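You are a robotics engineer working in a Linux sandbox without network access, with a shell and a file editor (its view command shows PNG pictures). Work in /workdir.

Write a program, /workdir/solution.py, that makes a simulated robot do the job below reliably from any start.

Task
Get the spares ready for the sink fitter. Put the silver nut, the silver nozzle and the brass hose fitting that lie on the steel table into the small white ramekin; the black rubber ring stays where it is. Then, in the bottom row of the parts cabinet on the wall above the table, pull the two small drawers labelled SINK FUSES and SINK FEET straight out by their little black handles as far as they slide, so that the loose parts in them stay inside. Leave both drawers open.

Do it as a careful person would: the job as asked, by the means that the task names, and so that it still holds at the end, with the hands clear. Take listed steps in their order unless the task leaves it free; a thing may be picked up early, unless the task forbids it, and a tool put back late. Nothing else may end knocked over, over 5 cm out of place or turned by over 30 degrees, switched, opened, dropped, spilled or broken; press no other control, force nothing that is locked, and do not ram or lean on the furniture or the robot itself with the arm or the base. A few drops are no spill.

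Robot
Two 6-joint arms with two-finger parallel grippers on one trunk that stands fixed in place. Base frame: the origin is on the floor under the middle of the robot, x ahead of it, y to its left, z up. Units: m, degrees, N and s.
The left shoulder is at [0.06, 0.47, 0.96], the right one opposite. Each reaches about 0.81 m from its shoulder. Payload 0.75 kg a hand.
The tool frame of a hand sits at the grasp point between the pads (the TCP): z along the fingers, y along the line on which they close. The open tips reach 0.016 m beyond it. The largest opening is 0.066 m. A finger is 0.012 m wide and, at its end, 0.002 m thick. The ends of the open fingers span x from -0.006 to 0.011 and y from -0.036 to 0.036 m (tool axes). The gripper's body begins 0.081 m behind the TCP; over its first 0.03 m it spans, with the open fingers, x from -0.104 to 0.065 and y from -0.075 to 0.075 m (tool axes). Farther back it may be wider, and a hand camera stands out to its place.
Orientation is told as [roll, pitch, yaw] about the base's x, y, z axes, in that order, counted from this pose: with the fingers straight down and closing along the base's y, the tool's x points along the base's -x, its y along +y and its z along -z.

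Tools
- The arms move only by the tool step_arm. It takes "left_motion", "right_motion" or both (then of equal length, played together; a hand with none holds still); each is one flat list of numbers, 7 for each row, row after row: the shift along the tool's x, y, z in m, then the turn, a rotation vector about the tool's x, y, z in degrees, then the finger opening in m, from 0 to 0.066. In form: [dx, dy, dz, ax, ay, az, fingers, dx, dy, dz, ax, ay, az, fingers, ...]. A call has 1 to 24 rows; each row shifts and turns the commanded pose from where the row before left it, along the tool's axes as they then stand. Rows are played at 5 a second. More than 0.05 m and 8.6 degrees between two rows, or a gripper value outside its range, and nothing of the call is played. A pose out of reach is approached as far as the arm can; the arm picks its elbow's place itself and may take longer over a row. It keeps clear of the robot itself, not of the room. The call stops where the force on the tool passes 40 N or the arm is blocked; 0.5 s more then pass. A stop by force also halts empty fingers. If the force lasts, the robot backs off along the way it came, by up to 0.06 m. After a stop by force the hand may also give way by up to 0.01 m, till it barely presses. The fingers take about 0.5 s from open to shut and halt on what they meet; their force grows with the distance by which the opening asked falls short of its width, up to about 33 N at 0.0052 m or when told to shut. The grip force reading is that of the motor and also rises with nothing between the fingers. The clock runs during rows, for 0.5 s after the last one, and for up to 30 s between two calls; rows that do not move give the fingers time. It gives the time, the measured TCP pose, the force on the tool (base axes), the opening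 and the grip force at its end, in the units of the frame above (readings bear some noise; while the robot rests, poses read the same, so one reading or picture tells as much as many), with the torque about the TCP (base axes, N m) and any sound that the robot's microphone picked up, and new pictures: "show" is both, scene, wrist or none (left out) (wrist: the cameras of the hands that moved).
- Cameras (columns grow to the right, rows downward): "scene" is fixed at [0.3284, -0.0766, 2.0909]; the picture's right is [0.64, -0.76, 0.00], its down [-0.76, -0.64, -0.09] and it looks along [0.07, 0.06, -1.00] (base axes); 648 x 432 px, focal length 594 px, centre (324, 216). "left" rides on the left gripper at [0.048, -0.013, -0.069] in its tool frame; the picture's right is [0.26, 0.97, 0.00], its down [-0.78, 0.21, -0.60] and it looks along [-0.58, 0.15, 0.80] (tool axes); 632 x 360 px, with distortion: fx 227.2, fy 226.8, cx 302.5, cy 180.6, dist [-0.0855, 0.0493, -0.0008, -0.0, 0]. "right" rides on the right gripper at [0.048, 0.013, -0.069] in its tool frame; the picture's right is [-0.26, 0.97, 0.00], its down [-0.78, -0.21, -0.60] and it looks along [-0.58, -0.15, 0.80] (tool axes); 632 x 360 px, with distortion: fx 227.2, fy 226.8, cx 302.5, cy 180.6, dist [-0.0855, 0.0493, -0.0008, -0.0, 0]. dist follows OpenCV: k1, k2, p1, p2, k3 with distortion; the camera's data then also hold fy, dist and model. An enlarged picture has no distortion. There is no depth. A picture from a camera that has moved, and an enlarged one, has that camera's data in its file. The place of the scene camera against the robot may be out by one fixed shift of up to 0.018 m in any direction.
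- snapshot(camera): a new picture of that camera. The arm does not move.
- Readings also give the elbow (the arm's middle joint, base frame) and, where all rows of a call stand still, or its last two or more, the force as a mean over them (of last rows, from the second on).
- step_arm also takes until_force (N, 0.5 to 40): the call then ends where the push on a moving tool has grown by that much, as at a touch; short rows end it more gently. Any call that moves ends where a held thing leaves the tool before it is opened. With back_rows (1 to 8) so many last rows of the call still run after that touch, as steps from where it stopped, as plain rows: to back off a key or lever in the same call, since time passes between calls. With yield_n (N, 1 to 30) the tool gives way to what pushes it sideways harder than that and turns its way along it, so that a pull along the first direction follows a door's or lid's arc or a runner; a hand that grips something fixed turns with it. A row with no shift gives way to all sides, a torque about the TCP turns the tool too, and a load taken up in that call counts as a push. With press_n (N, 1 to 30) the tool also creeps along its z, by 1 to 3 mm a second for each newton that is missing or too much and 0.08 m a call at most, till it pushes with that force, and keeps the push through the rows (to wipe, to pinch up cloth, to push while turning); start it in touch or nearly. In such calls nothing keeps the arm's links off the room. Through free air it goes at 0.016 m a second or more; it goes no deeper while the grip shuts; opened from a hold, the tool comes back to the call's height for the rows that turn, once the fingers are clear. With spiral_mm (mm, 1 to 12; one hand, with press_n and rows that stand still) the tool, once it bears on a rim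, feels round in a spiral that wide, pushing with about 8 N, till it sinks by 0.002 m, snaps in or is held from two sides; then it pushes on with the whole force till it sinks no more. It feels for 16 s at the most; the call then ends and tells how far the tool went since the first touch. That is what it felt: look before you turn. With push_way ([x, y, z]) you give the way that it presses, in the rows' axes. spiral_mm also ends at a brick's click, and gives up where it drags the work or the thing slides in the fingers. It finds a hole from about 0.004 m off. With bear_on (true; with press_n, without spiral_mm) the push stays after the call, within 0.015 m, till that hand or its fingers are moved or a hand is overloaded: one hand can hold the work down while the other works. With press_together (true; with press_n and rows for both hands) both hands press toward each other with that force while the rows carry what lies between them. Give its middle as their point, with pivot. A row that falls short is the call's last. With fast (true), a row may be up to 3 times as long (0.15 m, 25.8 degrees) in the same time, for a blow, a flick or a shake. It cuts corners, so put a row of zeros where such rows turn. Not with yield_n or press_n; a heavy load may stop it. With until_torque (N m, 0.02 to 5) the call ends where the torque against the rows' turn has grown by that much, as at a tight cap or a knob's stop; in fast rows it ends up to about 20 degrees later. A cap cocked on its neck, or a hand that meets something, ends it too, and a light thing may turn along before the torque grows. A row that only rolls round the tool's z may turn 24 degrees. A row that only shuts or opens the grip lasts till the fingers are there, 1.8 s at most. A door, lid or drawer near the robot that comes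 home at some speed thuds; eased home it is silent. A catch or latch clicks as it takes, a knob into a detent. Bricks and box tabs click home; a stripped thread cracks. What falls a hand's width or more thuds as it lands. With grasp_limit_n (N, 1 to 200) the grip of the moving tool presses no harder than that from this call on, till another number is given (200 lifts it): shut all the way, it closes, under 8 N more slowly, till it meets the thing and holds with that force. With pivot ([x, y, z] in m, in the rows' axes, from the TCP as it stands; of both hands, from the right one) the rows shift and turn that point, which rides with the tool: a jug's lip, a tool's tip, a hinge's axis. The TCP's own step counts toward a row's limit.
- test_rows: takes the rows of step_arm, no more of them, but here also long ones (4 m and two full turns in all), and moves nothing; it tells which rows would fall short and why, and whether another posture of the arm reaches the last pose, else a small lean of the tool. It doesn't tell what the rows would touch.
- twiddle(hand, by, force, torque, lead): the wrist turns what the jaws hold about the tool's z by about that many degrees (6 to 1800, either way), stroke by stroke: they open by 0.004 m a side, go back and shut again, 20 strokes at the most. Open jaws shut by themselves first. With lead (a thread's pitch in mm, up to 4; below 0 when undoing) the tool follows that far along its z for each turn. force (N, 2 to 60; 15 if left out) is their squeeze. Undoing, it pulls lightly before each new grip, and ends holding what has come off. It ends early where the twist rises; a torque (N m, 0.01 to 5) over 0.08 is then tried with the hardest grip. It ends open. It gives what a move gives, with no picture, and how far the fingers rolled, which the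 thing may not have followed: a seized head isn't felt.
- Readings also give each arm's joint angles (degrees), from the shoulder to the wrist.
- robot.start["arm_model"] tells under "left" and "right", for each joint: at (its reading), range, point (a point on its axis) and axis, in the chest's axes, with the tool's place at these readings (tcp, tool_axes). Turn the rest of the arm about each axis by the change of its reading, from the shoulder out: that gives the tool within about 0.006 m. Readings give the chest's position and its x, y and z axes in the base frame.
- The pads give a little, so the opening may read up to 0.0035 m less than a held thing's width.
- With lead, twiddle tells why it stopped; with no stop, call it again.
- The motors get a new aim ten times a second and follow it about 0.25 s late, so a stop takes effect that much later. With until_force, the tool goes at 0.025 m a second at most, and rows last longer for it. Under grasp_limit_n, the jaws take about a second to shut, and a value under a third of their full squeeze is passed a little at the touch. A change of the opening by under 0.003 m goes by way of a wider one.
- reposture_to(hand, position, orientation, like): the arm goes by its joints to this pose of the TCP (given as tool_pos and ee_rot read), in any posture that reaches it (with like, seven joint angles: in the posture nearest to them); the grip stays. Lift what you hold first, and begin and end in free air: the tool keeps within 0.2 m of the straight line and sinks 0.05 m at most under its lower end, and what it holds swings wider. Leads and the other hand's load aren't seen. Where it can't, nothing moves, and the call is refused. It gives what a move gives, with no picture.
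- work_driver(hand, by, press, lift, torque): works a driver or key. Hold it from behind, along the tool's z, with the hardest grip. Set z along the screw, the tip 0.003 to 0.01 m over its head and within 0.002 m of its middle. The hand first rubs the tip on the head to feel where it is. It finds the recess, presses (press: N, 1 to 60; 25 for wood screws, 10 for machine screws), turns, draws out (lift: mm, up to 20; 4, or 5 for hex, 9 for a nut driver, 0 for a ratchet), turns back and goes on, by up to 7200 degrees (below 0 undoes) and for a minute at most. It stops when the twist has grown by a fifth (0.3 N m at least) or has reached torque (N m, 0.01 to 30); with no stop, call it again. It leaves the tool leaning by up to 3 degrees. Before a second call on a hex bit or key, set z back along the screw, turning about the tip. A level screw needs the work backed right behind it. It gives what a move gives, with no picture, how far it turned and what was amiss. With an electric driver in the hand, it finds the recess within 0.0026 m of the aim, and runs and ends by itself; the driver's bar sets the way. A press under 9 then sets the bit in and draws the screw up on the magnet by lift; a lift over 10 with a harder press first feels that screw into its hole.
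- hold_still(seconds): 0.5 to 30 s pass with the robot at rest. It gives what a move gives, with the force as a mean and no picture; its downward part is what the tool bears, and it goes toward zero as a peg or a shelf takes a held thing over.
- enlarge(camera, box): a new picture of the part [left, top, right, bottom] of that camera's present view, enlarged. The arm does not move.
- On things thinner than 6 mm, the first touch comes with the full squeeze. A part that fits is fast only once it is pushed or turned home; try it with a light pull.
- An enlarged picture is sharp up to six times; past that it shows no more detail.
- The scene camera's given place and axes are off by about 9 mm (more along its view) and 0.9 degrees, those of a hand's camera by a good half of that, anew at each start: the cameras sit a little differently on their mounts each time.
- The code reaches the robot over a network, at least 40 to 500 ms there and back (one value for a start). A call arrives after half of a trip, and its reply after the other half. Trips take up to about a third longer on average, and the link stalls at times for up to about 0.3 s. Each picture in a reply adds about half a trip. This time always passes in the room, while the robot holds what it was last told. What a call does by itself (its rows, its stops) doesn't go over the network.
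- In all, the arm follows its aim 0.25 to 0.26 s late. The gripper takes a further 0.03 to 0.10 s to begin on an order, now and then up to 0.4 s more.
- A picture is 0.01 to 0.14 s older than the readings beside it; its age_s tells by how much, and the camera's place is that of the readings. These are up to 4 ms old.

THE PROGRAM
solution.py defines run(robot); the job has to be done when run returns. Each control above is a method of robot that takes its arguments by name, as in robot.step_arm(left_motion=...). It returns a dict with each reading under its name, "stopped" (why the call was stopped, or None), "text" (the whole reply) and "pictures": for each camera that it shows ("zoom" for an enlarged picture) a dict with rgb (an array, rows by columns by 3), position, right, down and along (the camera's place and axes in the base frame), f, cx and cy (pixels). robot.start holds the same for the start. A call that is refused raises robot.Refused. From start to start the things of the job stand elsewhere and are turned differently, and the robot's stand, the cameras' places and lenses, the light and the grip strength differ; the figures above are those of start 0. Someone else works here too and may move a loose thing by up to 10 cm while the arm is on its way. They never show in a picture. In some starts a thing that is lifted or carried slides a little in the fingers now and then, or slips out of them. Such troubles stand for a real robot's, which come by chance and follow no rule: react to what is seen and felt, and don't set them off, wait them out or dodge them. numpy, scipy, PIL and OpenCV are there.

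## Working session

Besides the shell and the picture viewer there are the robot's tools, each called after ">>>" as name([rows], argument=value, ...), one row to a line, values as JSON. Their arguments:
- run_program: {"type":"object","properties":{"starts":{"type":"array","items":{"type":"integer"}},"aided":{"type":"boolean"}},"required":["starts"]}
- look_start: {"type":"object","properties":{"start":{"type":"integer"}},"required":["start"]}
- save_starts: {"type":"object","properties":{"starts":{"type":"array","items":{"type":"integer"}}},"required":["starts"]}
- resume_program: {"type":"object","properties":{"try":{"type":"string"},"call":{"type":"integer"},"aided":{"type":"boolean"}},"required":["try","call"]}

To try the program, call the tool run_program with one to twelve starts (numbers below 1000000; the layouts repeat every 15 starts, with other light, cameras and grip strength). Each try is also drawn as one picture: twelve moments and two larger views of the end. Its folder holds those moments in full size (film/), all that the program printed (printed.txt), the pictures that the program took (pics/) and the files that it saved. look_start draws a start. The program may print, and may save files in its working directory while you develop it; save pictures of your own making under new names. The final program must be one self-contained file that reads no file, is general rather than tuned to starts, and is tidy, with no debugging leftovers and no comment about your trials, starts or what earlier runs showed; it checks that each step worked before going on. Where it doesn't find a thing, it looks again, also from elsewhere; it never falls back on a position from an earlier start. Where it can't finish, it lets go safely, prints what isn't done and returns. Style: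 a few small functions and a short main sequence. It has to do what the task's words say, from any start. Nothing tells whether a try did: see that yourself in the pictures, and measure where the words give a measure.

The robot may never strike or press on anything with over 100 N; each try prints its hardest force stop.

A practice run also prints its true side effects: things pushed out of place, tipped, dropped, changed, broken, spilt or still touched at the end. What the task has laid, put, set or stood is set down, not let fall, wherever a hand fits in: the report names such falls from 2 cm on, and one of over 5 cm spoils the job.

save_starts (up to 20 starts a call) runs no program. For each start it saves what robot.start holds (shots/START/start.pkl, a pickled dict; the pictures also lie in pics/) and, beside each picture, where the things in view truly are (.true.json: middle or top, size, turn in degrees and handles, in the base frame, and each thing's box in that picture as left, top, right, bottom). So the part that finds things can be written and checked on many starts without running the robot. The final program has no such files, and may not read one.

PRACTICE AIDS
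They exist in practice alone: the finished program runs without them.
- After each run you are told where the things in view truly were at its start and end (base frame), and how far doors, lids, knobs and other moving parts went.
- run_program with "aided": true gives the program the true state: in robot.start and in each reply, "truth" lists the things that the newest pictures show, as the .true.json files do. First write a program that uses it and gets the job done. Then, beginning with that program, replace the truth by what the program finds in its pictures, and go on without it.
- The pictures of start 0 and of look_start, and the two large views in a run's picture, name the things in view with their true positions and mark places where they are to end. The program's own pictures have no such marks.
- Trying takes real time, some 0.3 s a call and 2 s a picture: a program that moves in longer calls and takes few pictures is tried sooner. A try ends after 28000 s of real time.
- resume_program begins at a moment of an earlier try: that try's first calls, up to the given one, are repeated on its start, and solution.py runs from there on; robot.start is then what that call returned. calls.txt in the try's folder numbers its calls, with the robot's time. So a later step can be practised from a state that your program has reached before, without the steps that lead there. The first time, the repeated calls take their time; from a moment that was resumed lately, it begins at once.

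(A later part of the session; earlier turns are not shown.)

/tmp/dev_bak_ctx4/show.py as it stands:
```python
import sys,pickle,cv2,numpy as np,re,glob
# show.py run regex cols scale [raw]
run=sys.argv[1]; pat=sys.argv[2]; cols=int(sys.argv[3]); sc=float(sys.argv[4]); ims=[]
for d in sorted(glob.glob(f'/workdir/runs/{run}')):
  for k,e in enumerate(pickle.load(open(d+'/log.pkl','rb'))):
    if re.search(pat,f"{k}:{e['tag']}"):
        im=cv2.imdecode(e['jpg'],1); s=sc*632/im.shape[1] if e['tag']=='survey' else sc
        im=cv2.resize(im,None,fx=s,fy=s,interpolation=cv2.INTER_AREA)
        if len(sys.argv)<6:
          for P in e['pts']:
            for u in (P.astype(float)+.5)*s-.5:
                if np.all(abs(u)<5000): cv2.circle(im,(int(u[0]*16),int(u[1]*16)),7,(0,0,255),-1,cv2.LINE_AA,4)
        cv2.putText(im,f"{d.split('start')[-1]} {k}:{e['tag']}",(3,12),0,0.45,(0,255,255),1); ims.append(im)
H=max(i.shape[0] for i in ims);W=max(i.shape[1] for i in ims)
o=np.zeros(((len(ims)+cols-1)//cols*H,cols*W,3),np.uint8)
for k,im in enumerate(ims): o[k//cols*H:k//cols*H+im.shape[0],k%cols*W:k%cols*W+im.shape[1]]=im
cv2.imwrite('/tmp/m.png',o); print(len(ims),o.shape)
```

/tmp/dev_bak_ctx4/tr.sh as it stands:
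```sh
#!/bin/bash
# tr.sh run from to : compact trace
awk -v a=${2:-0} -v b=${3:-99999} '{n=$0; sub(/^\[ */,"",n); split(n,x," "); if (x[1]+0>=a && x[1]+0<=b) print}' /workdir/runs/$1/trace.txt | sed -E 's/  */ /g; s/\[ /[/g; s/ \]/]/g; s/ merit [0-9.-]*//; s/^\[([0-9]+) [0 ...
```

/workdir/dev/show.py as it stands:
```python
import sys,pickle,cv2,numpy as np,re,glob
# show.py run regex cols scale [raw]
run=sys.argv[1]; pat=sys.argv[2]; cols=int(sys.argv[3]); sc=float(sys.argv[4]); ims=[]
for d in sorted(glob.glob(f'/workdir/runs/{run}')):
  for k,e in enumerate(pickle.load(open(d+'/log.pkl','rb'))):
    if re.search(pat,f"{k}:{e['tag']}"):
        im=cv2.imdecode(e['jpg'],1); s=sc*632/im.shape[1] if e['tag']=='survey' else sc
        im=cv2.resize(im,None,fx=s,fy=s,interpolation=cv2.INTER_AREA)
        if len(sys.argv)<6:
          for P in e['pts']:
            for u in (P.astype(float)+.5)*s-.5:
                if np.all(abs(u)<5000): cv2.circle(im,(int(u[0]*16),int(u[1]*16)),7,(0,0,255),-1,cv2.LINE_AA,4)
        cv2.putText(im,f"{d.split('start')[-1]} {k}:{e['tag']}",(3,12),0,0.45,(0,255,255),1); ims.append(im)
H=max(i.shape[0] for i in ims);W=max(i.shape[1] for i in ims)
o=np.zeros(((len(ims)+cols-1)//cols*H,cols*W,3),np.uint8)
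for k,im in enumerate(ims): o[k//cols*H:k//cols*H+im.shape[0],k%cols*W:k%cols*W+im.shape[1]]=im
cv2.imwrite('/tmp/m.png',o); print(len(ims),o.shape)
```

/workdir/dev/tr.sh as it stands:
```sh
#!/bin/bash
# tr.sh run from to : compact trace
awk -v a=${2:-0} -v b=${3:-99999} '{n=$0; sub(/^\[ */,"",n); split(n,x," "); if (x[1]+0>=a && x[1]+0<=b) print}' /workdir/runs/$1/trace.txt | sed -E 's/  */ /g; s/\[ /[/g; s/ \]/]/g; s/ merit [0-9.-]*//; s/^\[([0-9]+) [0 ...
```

View /workdir/runs/014_start221/film.png

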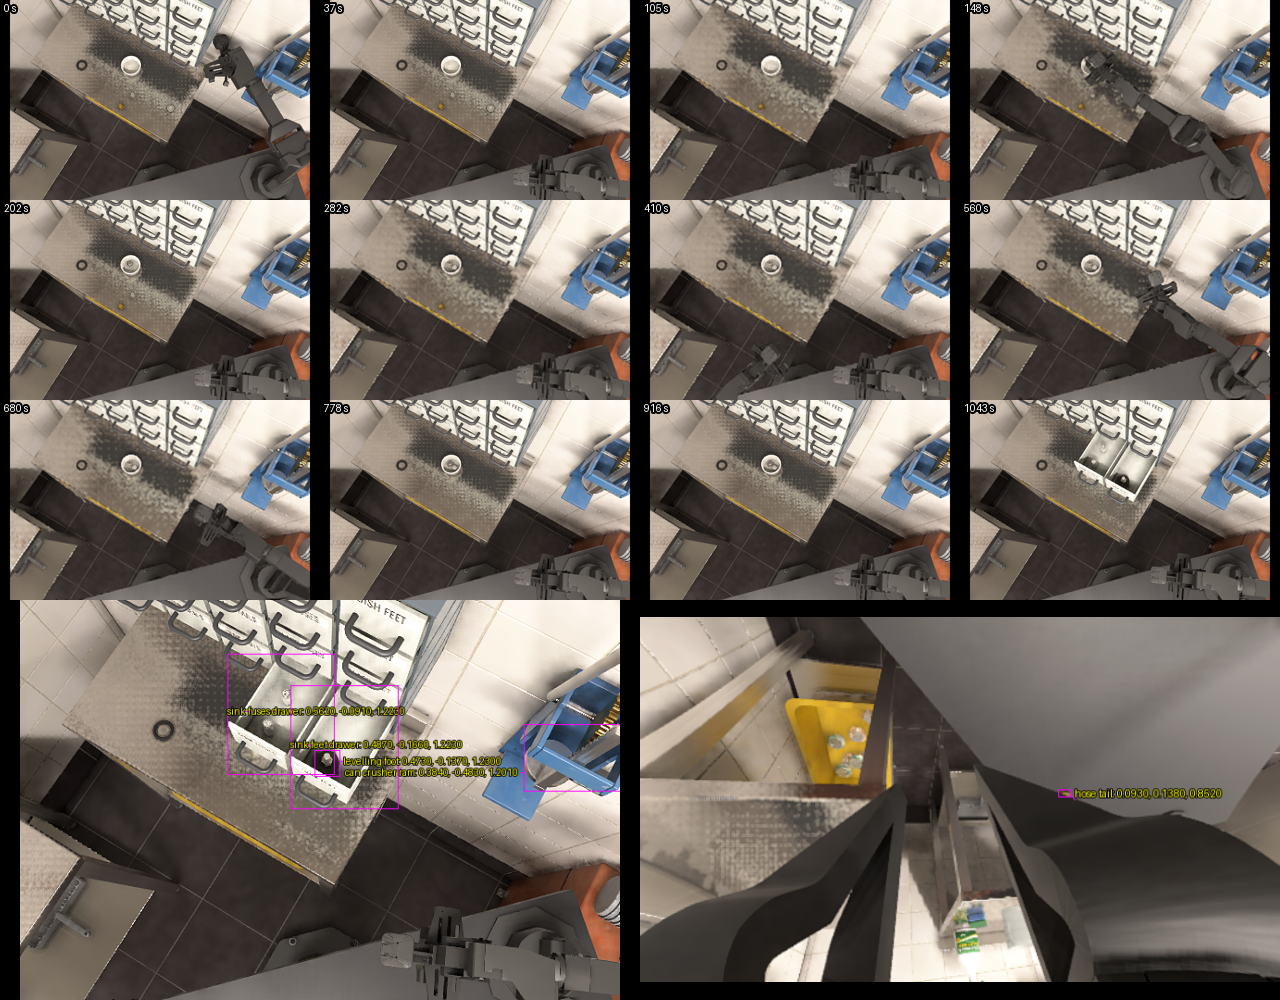

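```bash
cd /workdir/dev; ./tr.sh 014_start221 13 60; echo; ./tr.sh 014_start221 155 235
```

```text
13 survey#0 cpu 6s rame 0.43 e[-3 -16]; ring 0.71; nut 0.62 e[2 -17]; hose 0.52 e[4 -17]; nozz 0.60 e[3 -18]
13 == pick_up right ['nut']
14 fingers 0.0460 moved [-1 -0.7 -1.1] lead [-0.2 -0.8 4.6] F [1.8, 10.0, 3.8] w 0.046 bend 108
15 travel right at [366 -240.9 994.6] pitch 50 q [37 -4 117 0 27 -0] miss [2 -1.8 1.7] lead [3 -2.6 -6.7] F [0.7, 1.8, 7.3] w 0.046 bend 117
16 calibrate#1 right 0.97 mount [-5.8 -2.7 -2.5]
17 sight#2 nut n=1 score 0.51 shift [2.8 21.8 -0.7] tilt 3.8
17 found True shift [0 -0 1.8] twist 3.8
18 travel right at [151.4 -218.8 1057.7] pitch 76 q [70 -16 107 0 74 -0] miss [-4.8 -0.8 -1.4] lead [0.4 1.4 7.9] F [0.7, 0.1, -9.9] w 0.046 bend 108
28 survey#3 cpu 6s rame 0.44 e[-0 -19]; ring 0.72; nut 0.62 e[2 -17]; hose 0.53 e[4 -17]; nozz 0.60 e[3 -18]
29 travel right at [384.1 -247.1 1003.2] pitch 55 q [36 1 109 7 34 -17] miss [5.1 -1.5 2.1] lead [1.1 -2 -7.6] F [-0.2, 2.2, 6.8] w 0.046 bend 108
30 sight#4 nut n=1 score 0.49 shift [1.5 -2.7 -1.5] tilt 0.9
30 found True shift [0.1 -24 2] twist 3.3
31 travel right at [418.9 -210 953.9] pitch 50 q [37 13 107 13 19 -22] miss [-1.3 -4 -3.3] lead [1.7 4.2 -1.4] F [-10.0, -7.5, 0.3] w 0.046 bend 108
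31 settle True calls 0 miss [-1.3 -4 -3.3] deg 0.8 lead [1.7 4.2 -1.4] F [-10.0, -7.5, 0.3] w 0.046 bend 108
32 sight#5 nut n=1 score 0.55 shift [-1.5 -0.6 1.7] tilt 0.3
33 settle True calls 1 miss [-1.8 -0.6 -1.3] deg 0.7 lead [1.8 3.7 -1.2] F [-10.8, -10.2, 1.7] w 0.046 bend 105
34 sight#6 nut n=1 score 0.50 shift [-0.1 -0.6 0.3] tilt 0.2
37 settle True calls 3 miss [0.5 -0.6 -0.3] deg 1.0 lead [2.9 2.3 -1.5] F [-12.9, -7.9, 0.3] w 0.046 bend 102
38 sight#7 nut n=1 score 0.42 shift [0.3 -0.4 -0.1] tilt 0.2
39 fingers 0.0000 moved [-0.8 -0 0.6] lead [2.2 1.8 -2.3] F [-7.2, -4.4, 2.0] w 0.014 bend 102
40 == put_in_ramekin right []
41 travel right at [567.1 -69.7 985.3] pitch 50 q [40 49 45 -0 46 -6] miss [-3.2 1 -4.4] lead [1.8 4 0.7] F [-20.6, -17.8, -6.1] w 0.014 bend 46
42 sight#8 ramekin n=1 score 0.30 REJECTED shift [28.5 5.5 -8.6] tilt 5.5
42 found False shift [1.5 -22.9 0] twist 3.7
52 survey#9 cpu 1s | MISSING ['ramekin']
52 == put_on_table right []
54 sight#10 nut n=1 score 0.44 shift [1.5 -0.5 0.7] tilt 1.8
55 travel right at [453.7 -161.9 948.4] pitch 50 q [39 23 95 5 22 -13] miss [0.2 -0.5 3.6] lead [0.8 0 9.8] F [13.4, 10.0, -1.0] w 0.014 bend 95
55 == set_down right []
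58 lower miss [0.6 1.3 3.2] lead [-0.3 1 3.9] F [-1.5, -1.1, -2.8] w 0.014 bend 98
59 fingers 0.0230 moved [-0.2 -0.1 0] lead [-0.1 1.1 3.9] F [5.2, 3.0, 0.3] w 0.0232 bend 98
60 PRINT the ramekin is no longer where it was

156 settle True calls 4 miss [-0.2 -0.8 -0.7] deg 1.0 lead [0.6 3.3 25.6] F [-3.3, -4.1, -8.1] w 0.0465 bend 58
157 sight#34 nozzle n=1 score 0.38 shift [0.7 0.3 -0.6] tilt 0.1
158 fingers 0.0000 moved [-1.5 0.4 1.8] lead [0.9 2.7 24] F [9.3, 5.6, -0.4] w 0.0125 bend 58
159 == put_in_ramekin right []
160 travel right at [570.4 -69.3 985.3] pitch 50 q [40 51 41 -0 49 -5] miss [-2.1 2.5 1.5] lead [2.6 -0.9 -0.4] F [-22.3, -18.4, -5.7] w 0.0124 bend 41
161 sight#35 ramekin n=1 score 0.47 shift [13.6 7.4 1.5] tilt 3.3
161 found True shift [-5.7 -28 3.7] twist 3.9
162 sight#36 nozzle n=1 score 0.50 shift [0.3 -0.4 -0.4] tilt 6.5
162 release plan fall 15 slot [-5.9 -14.5] held [20.1 -0.8 27.4] at [648.7 -84.9 934.2] pitch 35 q [33 61 43 18 21 -26]
164 STOP stopped in row 12 (right hand): the force on the tool passed its limit at 40 N (the readings are from after the stop) (hand on the other arm); the commanded pose is now the measured one | 
166 travel right at [651.1 -80.1 968] pitch 35 q [33 60 37 14 27 -21] miss [-1.2 0.4 0] lead [3 -1.8 0.2] F [-19.2, -11.9, -0.1] w 0.0124 bend 38
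166 settle True calls 0 miss [-1.2 0.4 0] deg 1.4 lead [3 -1.8 0.2] F [-19.2, -11.9, -0.1] w 0.0124 bend 38
167 sight#37 ramekin n=1 score 0.68 shift [-4.3 -2 2.6] tilt 1.2
168 sight#38 nozzle n=1 score 0.56 shift [-0.4 -0.1 -0.2] tilt 12.6
168 release plan fall 15 slot [-10.7 -15.2] held [20.3 -0.6 27.1] at [646.3 -83.5 933.6] pitch 40 q [34 61 39 9 30 -18]
169 travel right at [649.9 -78.7 968] pitch 40 q [34 62 31 7 37 -16] miss [-0.8 -1.8 -3.7] lead [0.6 1.5 2.8] F [-28.7, -18.3, -4.1] w 0.0124 bend 32
169 settle True calls 0 miss [-0.8 -1.8 -3.7] deg 0.3 lead [0.6 1.5 2.8] F [-28.7, -18.3, -4.1] w 0.0124 bend 32
170 sight#39 ramekin n=1 score 0.70 shift [-0.1 0.1 -0.4] tilt 1.0
173 lower miss [0 1.3 -3.7] lead [0.4 -1.3 8.3] F [-1.6, 0.0, 0.4] w 0.0124 bend 36
173 LETGO nozzle believed [-12.2 -14.9] gap 11 tilt 6 true [-8 -12] gap 8 tilt 8
174 fingers 0.0214 moved [-0.2 0.3 0.3] lead [0.6 -1.6 8] F [-15.6, -9.7, -1.8] w 0.0216 bend 36
177 travel right at [149.5 -246.2 1056.8] pitch 74 q [70 -16 107 0 74 -0] miss [3.2 -4.3 8.4] lead [-2.7 -3 -1.2] F [5.3, 9.7, 6.4] w 0.0216 bend 108
187 survey#40 cpu 9s rame 0.40 e[-1 -19]; ring 0.72; nut 0.55 IN e[4 -19]; hose 0.52 e[4 -17]; nozz 0.45 IN t28 e[-2 -19]
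187 == pick_up right ['hose fitting']
188 fingers 0.0460 moved [-1.2 -1.6 -1.6] lead [-1.5 -1.4 0.4] F [1.1, 4.5, -1.4] w 0.0464 bend 108
189 travel right at [427.5 -65.9 991.7] pitch 40 q [51 27 86 -19 19 18] miss [-3.5 1.7 -14] lead [4 1.6 -2.3] F [-9.4, -13.3, -0.4] w 0.0464 bend 85
190 sight#41 hose fitting n=3 score 0.46 shift [-4 7.4 -0.7] tilt 0.9
190 found True shift [1.4 -33.7 2.3] twist 3.3
191 travel right at [472.2 -16.7 962] pitch 40 q [51 41 69 -16 21 15] miss [-1 -0.6 -3.7] lead [2.6 -0.3 -4.5] F [-12.7, -15.7, -1.7] w 0.0464 bend 69
191 settle True calls 0 miss [-1 -0.6 -3.7] deg 0.9 lead [2.6 -0.3 -4.5] F [-12.7, -15.7, -1.7] w 0.0464 bend 69
192 sight#42 hose fitting n=1 score 0.53 shift [0.2 -3.8 0.8] tilt 1.0
194 settle True calls 2 miss [1.1 -1 -2.6] deg 1.3 lead [-0 -2 18.6] F [14.6, 19.6, -2.8] w 0.0464 bend 63
195 sight#43 hose fitting n=1 score 0.41 shift [-0.8 -1.6 1.5] tilt 0.3
199 settle False calls 4 miss [-1.2 -1.9 -3.3] deg 2.0 lead [2.7 -0.8 23] F [-3.5, -3.9, -7.9] w 0.0464 bend 57
200 sight#44 hose fitting n=1 score 0.39 shift [0.4 -0.5 0.6] tilt 3.5
204 settle True calls 4 miss [-1 1.2 -2.2] deg 1.0 lead [0 -2.2 20.5] F [17.3, 22.7, -2.9] w 0.0464 bend 53
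205 sight#45 hose fitting n=1 score 0.41 shift [0.9 -0.1 -1.2] tilt 1.3
209 settle True calls 4 miss [0.4 0.4 -1.3] deg 0.7 lead [0.2 -2.2 19.9] F [18.0, 23.0, -1.8] w 0.0464 bend 51
210 sight#46 hose fitting n=1 score 0.43 shift [-0.6 -0.9 0.5] tilt 4.3
214 settle False calls 4 miss [0.5 -2.6 -3] deg 1.8 lead [-1.1 1.6 22.8] F [-3.5, -4.8, -8.2] w 0.0464 bend 57
215 sight#47 hose fitting n=1 score 0.41 shift [-0.2 1.3 0.2] tilt 1.6
216 fingers 0.0000 moved [-1.6 -0.1 1.8] lead [-0.7 1.5 21.3] F [-1.1, -2.4, -1.2] w 0.0113 bend 57
217 == put_in_ramekin right []
218 travel right at [571.6 -72 985.3] pitch 50 q [40 51 41 1 48 -6] miss [1.6 -2.6 -2.4] lead [1.3 -0.6 0.3] F [-22.6, -17.4, -6.3] w 0.0112 bend 42
219 sight#48 ramekin n=1 score 0.45 shift [-7.8 -0.4 7.5] tilt 0.3
219 found True shift [9.3 -27 -7.4] twist 2.8
220 sight#49 hose fitting n=1 score 0.38 shift [-0.1 -1.5 -0.7] tilt 16.5
220 release plan fall 9 slot [-2.9 22.8] held [28.5 -0.8 29.3] at [654.3 -56.4 933.3] pitch 25 q [30 66 35 61 34 -74]
222 STOP stopped in row 18 (right hand): the held thing left the tool; the commanded pose is now the measured one | 
222 PRINT the hose fitting slipped out of the fingers
223 travel right at [160.7 -245.8 1048.5] pitch 74 q [70 -16 107 -0 74 -0] miss [-0.9 -2.5 6.4] lead [2.8 -4.6 -0.6] F [2.5, 11.4, 5.7] w 0.0002 bend 107
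233 survey#50 cpu 27s rame 0.40 e[-1 -20]; ring 0.72; nut 0.56 IN e[4 -19]; nozz 0.45 IN t28 e[0 -19] | MISSING ['hose fitting']
233 == scout ['hose fitting']
234 travel right at [463.4 -225.4 980.9] pitch 35 q [54 39 70 -54 86 107] miss [-1.6 -3.9 -13.9] lead [5.9 -0.6 5.6] F [-11.0, -15.1, -1.3] w 0.0002 bend 71
235 sight#51 hose fitting n=3 score 0.17 REJECTED shift [-23.4 9.3 -1.5] tilt 0.7
```

```bash
cd /workdir/dev; export OMP_NUM_THREADS=1; python3 show.py 014_start221 '^(4[1-9]|8|35):' 3 0.66 raw; grep -h STOP ../runs/014*/trace.txt | cut -c1-220; sed -n 215,226p ../runs/014_start221/calls.txt; ls ../runs/014_start221/film
```

```text
11 (944, 1251, 3)
[164  252.6]    STOP stopped in row 12 (right hand): the force on the tool passed its limit at 40 N (the readings are from after the stop) (hand on the other arm); the commanded pose is now the measured one | 
[222  351.2]    STOP stopped in row 18 (right hand): the held thing left the tool; the commanded pose is now the measured one | 
[526  977.1]    STOP stopped in row 4 (right hand): the force on the tool passed its limit at 40 N (the readings are from after the stop); the commanded pose is now the measured one | 
[144  308.1]    STOP stopped in row 3 (right hand): the force on the tool passed its limit at 40 N (the readings are from after the stop); the commanded pose is now the measured one | 
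[ 97  149.6]    STOP stopped in row 4 (left hand): the force on the tool passed its limit at 40 N (the readings are from after the stop); the commanded pose is now the measured one | 
[253  421.7]    STOP stopped in row 15 (right hand): the force on the tool passed its limit at 40 N (the readings are from after the stop); the commanded pose is now the measured one | 
[268  444.3]    STOP stopped in row 15 (right hand): the force on the tool passed its limit at 40 N (the readings are from after the stop); the commanded pose is now the measured one | 
[284  466.3]    STOP stopped in row 3 (right hand): the force on the tool passed its limit at 40 N (the readings are from after the stop); the commanded pose is now the measured one | 
[300  486.5]    STOP stopped in row 3 (right hand): the force on the tool passed its limit at 40 N (the readings are from after the stop); the commanded pose is now the measured one | 
[316  512.9]    STOP stopped in row 24 (right hand): the force on the tool passed its limit at 40 N (the readings are from after the stop); the commanded pose is now the measured one | 
215 330.7 s enlarge
216 332.4 s step_arm
217 334.4 s step_arm
218 336.9 s step_arm
219 337.1 s enlarge
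220 337.4 s enlarge
221 347.0 s step_arm
222 351.2 s step_arm
223 355.5 s step_arm
224 355.6 s snapshot
225 355.9 s enlarge
226 356.1 s enlarge
00_0s.png
01_37s.png
02_105s.png
03_148s.png
04_202s.png
05_282s.png
06_410s.png
07_560s.png
08_680s.png
09_778s.png
10_916s.png
11_1043s.png
```

View /tmp/m.png

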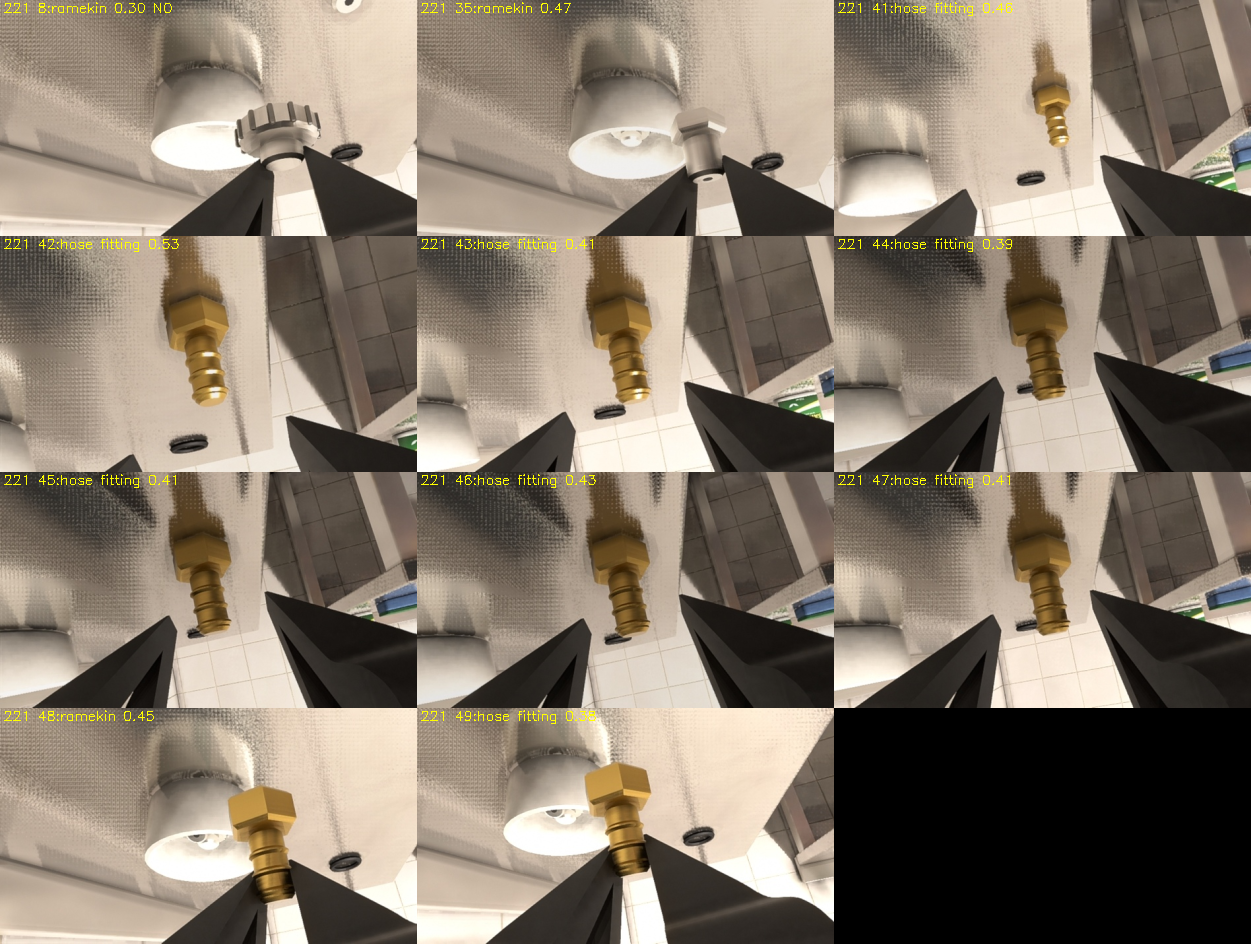

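```bash
cd /workdir/dev; for s in 219 ; do echo "=========== $s"; ./tr.sh 014_start$s 10 70 | cut -c1-200; done; python3 show.py 014_start219 'nut' 5 0.4
```

```text
=========== 219
10 survey#0 cpu 6s rame 0.49 e[10 -7]; ring 0.72; nut 0.68 e[12 -6]; hose 0.47 e[13 -7]; nozz 0.59 e[10 -7]
10 == pick_up left ['nut']
11 fingers 0.0460 moved [-1.7 0.2 -1] lead [-0.5 0.9 4.6] F [2.2, -3.1, -1.6] w 0.046 bend 107
12 travel left at [443.3 25.9 975.2] pitch 40 q [-49 31 82 0 17 -0] miss [4.9 6 -6.6] lead [3.1 -3.1 6.5] F [-11.7, 12.3, 0.0] w 0.046 bend 82
13 calibrate#1 left 0.96 mount [-7.8 -0.3 2.1]
14 sight#2 nut n=1 score 0.39 shift [-5.4 20.4 -3.9] tilt 4.4
15 sight#3 nut n=49 score 0.27 REJECTED shift [-19.9 -49.5 21.7] tilt 95.9
15 found True shift [-0.7 -18.9 -2.6] twist 4.4
16 travel left at [486.7 -24.4 945.5] pitch 40 q [-47 44 65 -8 25 7] miss [0.6 1 -6.1] lead [1.7 -2.5 6.5] F [-15.2, 14.8, -1.2] w 0.046 bend 66
16 settle True calls 0 miss [0.6 1 -6.1] deg 0.3 lead [1.7 -2.5 6.5] F [-15.2, 14.8, -1.2] w 0.046 bend 66
17 sight#4 nut n=1 score 0.47 shift [-2.1 -3.2 -1.1] tilt 1.3
18 settle True calls 1 miss [1.2 1.3 -0.7] deg 1.6 lead [-1.4 -4.4 5.5] F [-15.3, 17.3, -1.1] w 0.046 bend 57
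19 sight#5 nut n=1 score 0.34 shift [-0.4 -0.2 -0.5] tilt 0.1
21 settle True calls 2 miss [-0.6 -0.1 -0.5] deg 1.9 lead [-1.5 -4.3 13.1] F [-7.4, 9.4, 1.3] w 0.046 bend 50
22 sight#6 nut n=1 score 0.33 shift [-8.5 -2.5 9.8] tilt 7.2
24 settle True calls 2 miss [0.4 0.6 -1.2] deg 0.3 lead [-0.9 -1 31.8] F [14.7, -13.7, -5.0] w 0.046 bend 52
25 sight#7 nut n=1 score 0.25 REJECTED shift [-14.3 8.1 9.2] tilt 7.4
25 PRINT lost sight of the nut
26 travel left at [161.7 204.4 1046.8] pitch 70 q [-70 -16 107 -0 74 0] miss [-3 0.9 5.2] lead [-2.8 3.7 3.4] F [4.5, -10.7, 5.9] w 0.046 bend 108
34 survey#8 cpu 6s rame 0.43 e[11 -7]; ring 0.72; nut 0.68 e[11 -6]; hose 0.47 e[11 -7]; nozz 0.58 e[10 -7]
34 == pick_up left ['nut']
35 fingers 0.0460 moved [-0.9 1.9 -1.7] lead [-1.9 1.8 5.1] F [4.1, -6.2, 1.2] w 0.046 bend 108
36 travel left at [428.3 11.3 975.2] pitch 40 q [-52 28 83 8 22 -23] miss [3.8 3.5 -8.5] lead [2.7 -2.5 4.7] F [-10.0, 12.2, -1.1] w 0.046 bend 83
37 sight#9 nut n=1 score 0.47 shift [17.1 15.6 -5.6] tilt 8.4
37 found True shift [0.2 -19.7 -3.4] twist 4.5
38 travel left at [486 -24.3 945.5] pitch 40 q [-48 43 65 -4 26 4] miss [0.6 1.3 -6] lead [1.7 -1.6 5.5] F [-15.0, 15.0, -2.3] w 0.046 bend 65
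38 settle True calls 0 miss [0.6 1.3 -6] deg 0.7 lead [1.7 -1.6 5.5] F [-15.0, 15.0, -2.3] w 0.046 bend 65
39 sight#10 nut n=1 score 0.48 shift [-1.2 -5.5 -1.8] tilt 2.1
40 settle True calls 1 miss [0.1 2 -2] deg 0.5 lead [2.7 -2.6 6.2] F [-14.6, 14.6, 0.4] w 0.046 bend 59
41 sight#11 nut n=1 score 0.36 shift [-0.2 -0.1 0.1] tilt 0.5
44 settle True calls 3 miss [-0.4 0.1 -0.9] deg 1.7 lead [1.8 -2.3 35.6] F [-2.8, 1.8, -9.6] w 0.046 bend 51
45 sight#12 nut n=1 score 0.29 REJECTED shift [-9.6 -1.8 10.1] tilt 7.4
45 PRINT lost sight of the nut
46 travel left at [153.4 202.7 1056.1] pitch 72 q [-70 -16 107 0 74 0] miss [-3.3 -0.1 4.7] lead [-1.7 3.9 2.9] F [5.6, -10.2, 5.4] w 0.046 bend 108
54 survey#13 cpu 5s rame 0.44 e[11 -7]; ring 0.72; nut 0.68 e[12 -6]; hose 0.47 e[12 -7]; nozz 0.58 e[11 -7]
54 == pick_up left ['nut']
55 fingers 0.0460 moved [-0.9 1.8 -1.4] lead [-0.8 2.1 4.3] F [3.1, -7.2, 0.3] w 0.046 bend 108
56 travel left at [443.2 25.9 975.2] pitch 40 q [-47 29 84 -8 20 7] miss [5 4.7 -7.3] lead [2.5 -1.8 3.8] F [-7.8, 7.0, 1.5] w 0.046 bend 84
57 sight#14 nut n=1 score 0.36 REJECTED shift [0.4 1 0.8] tilt 1.0
58 sight#15 nut n=49 score 0.29 REJECTED shift [54.7 -14.3 22.1] tilt 93.7
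58 found False shift [1.9 -16.1 0.2] twist 3.1
58 PRINT the nut is no longer where it was
59 travel left at [153.4 202.7 1056.1] pitch 72 q [-70 -16 107 0 74 0] miss [-1.8 -0.8 1.1] lead [-2.6 3.1 4] F [4.5, -9.8, 5.6] w 0.046 bend 107
67 survey#16 cpu 5s rame 0.43 e[10 -7]; ring 0.72; nut 0.68 e[12 -6]; hose 0.46 e[10 -7]; nozz 0.59 e[10 -7]
67 == pick_up left ['nut']
68 fingers 0.0460 moved [-1.1 1.9 -1.1] lead [-1.5 1.2 5.1] F [3.5, -6.5, 1.1] w 0.046 bend 108
69 travel left at [443.2 25.9 975.2] pitch 40 q [-47 29 84 -8 20 7] miss [3.2 1.7 -5.1] lead [2.7 -1.4 2.4] F [-6.3, 6.3, 2.4] w 0.046 bend 83
70 sight#17 nut n=1 score 0.38 shift [-0.1 1.3 0.8] tilt 1.2Traceback (most recent call last):
  File "/workdir/dev/show.py", line 5, in <module>
    for k,e in enumerate(pickle.load(open(d+'/log.pkl','rb'))):
                                     ~~~~^^^^^^^^^^^^^^^^^^^
FileNotFoundError: [Errno 2] No such file or directory: '/workdir/runs/014_start219/log.pkl'
```

View /tmp/m.png

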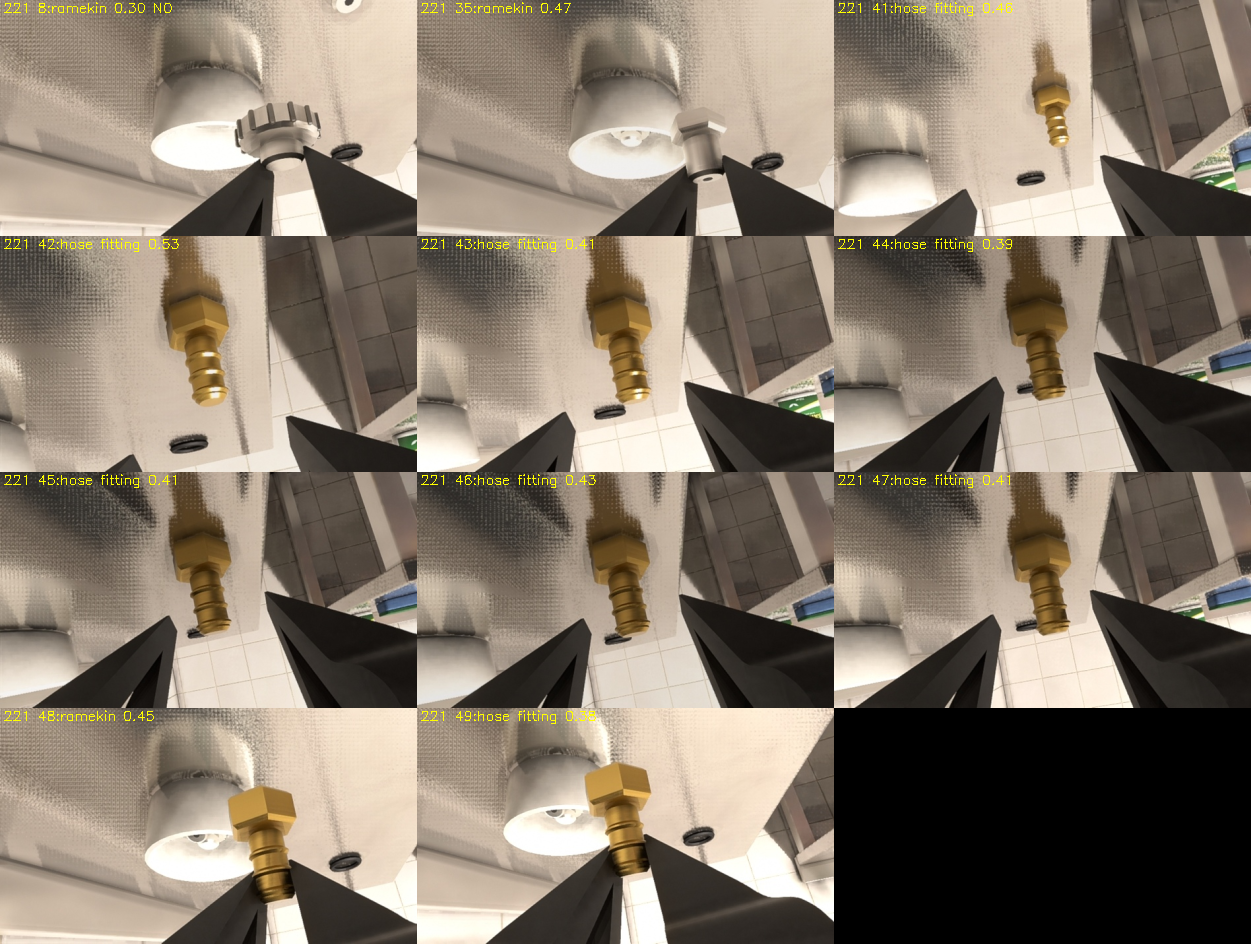

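```bash
cd /workdir/dev; ls ../runs/014_start219/pics | head -50 | tr '\n' ' '; cat mont.py
```

```text
000_left.json 000_left.png 000_right.json 000_right.png 000_scene.json 000_scene.png 004_scene.json 004_scene.png 005_zoom.json 005_zoom.png 006_zoom.json 006_zoom.png 007_zoom.json 007_zoom.png 008_zoom.json 008_zoom.png 009_zoom.json 009_zoom.png 010_zoom.json 010_zoom.png 011_zoom.json 011_zoom.png 015_zoom.json 015_zoom.png 016_zoom.json 016_zoom.png 017_zoom.json 017_zoom.png 020_zoom.json 020_zoom.png 022_zoom.json 022_zoom.png 026_zoom.json 026_zoom.png 029_zoom.json 029_zoom.png 032_scene.json 032_scene.png 033_zoom.json 033_zoom.png 034_zoom.json 034_zoom.png 035_zoom.json 035_zoom.png 036_zoom.json 036_zoom.png 037_zoom.json 037_zoom.png 038_zoom.json 038_zoom.png import sys,cv2,numpy as np
# usage: mont.py cols scale files...
cols=int(sys.argv[1]); sc=float(sys.argv[2]); fs=sys.argv[3:]
ims=[]
for f in fs:
    im=cv2.imread(f); im=cv2.resize(im,None,fx=sc,fy=sc,interpolation=cv2.INTER_AREA if sc<1 else cv2.INTER_CUBIC)
    cv2.putText(im,'/'.join(f.split('/')[-3:]).replace('pics/','')[:-4][-28:],(3,12),0,0.4,(0,255,255),1); ims.append(im)
H=max(i.shape[0] for i in ims);W=max(i.shape[1] for i in ims)
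rows=(len(ims)+cols-1)//cols
o=np.zeros((rows*H,cols*W,3),np.uint8)
for k,im in enumerate(ims): o[k//cols*H:k//cols*H+im.shape[0],k%cols*W:k%cols*W+im.shape[1]]=im
cv2.imwrite('/tmp/m.png',o)
```

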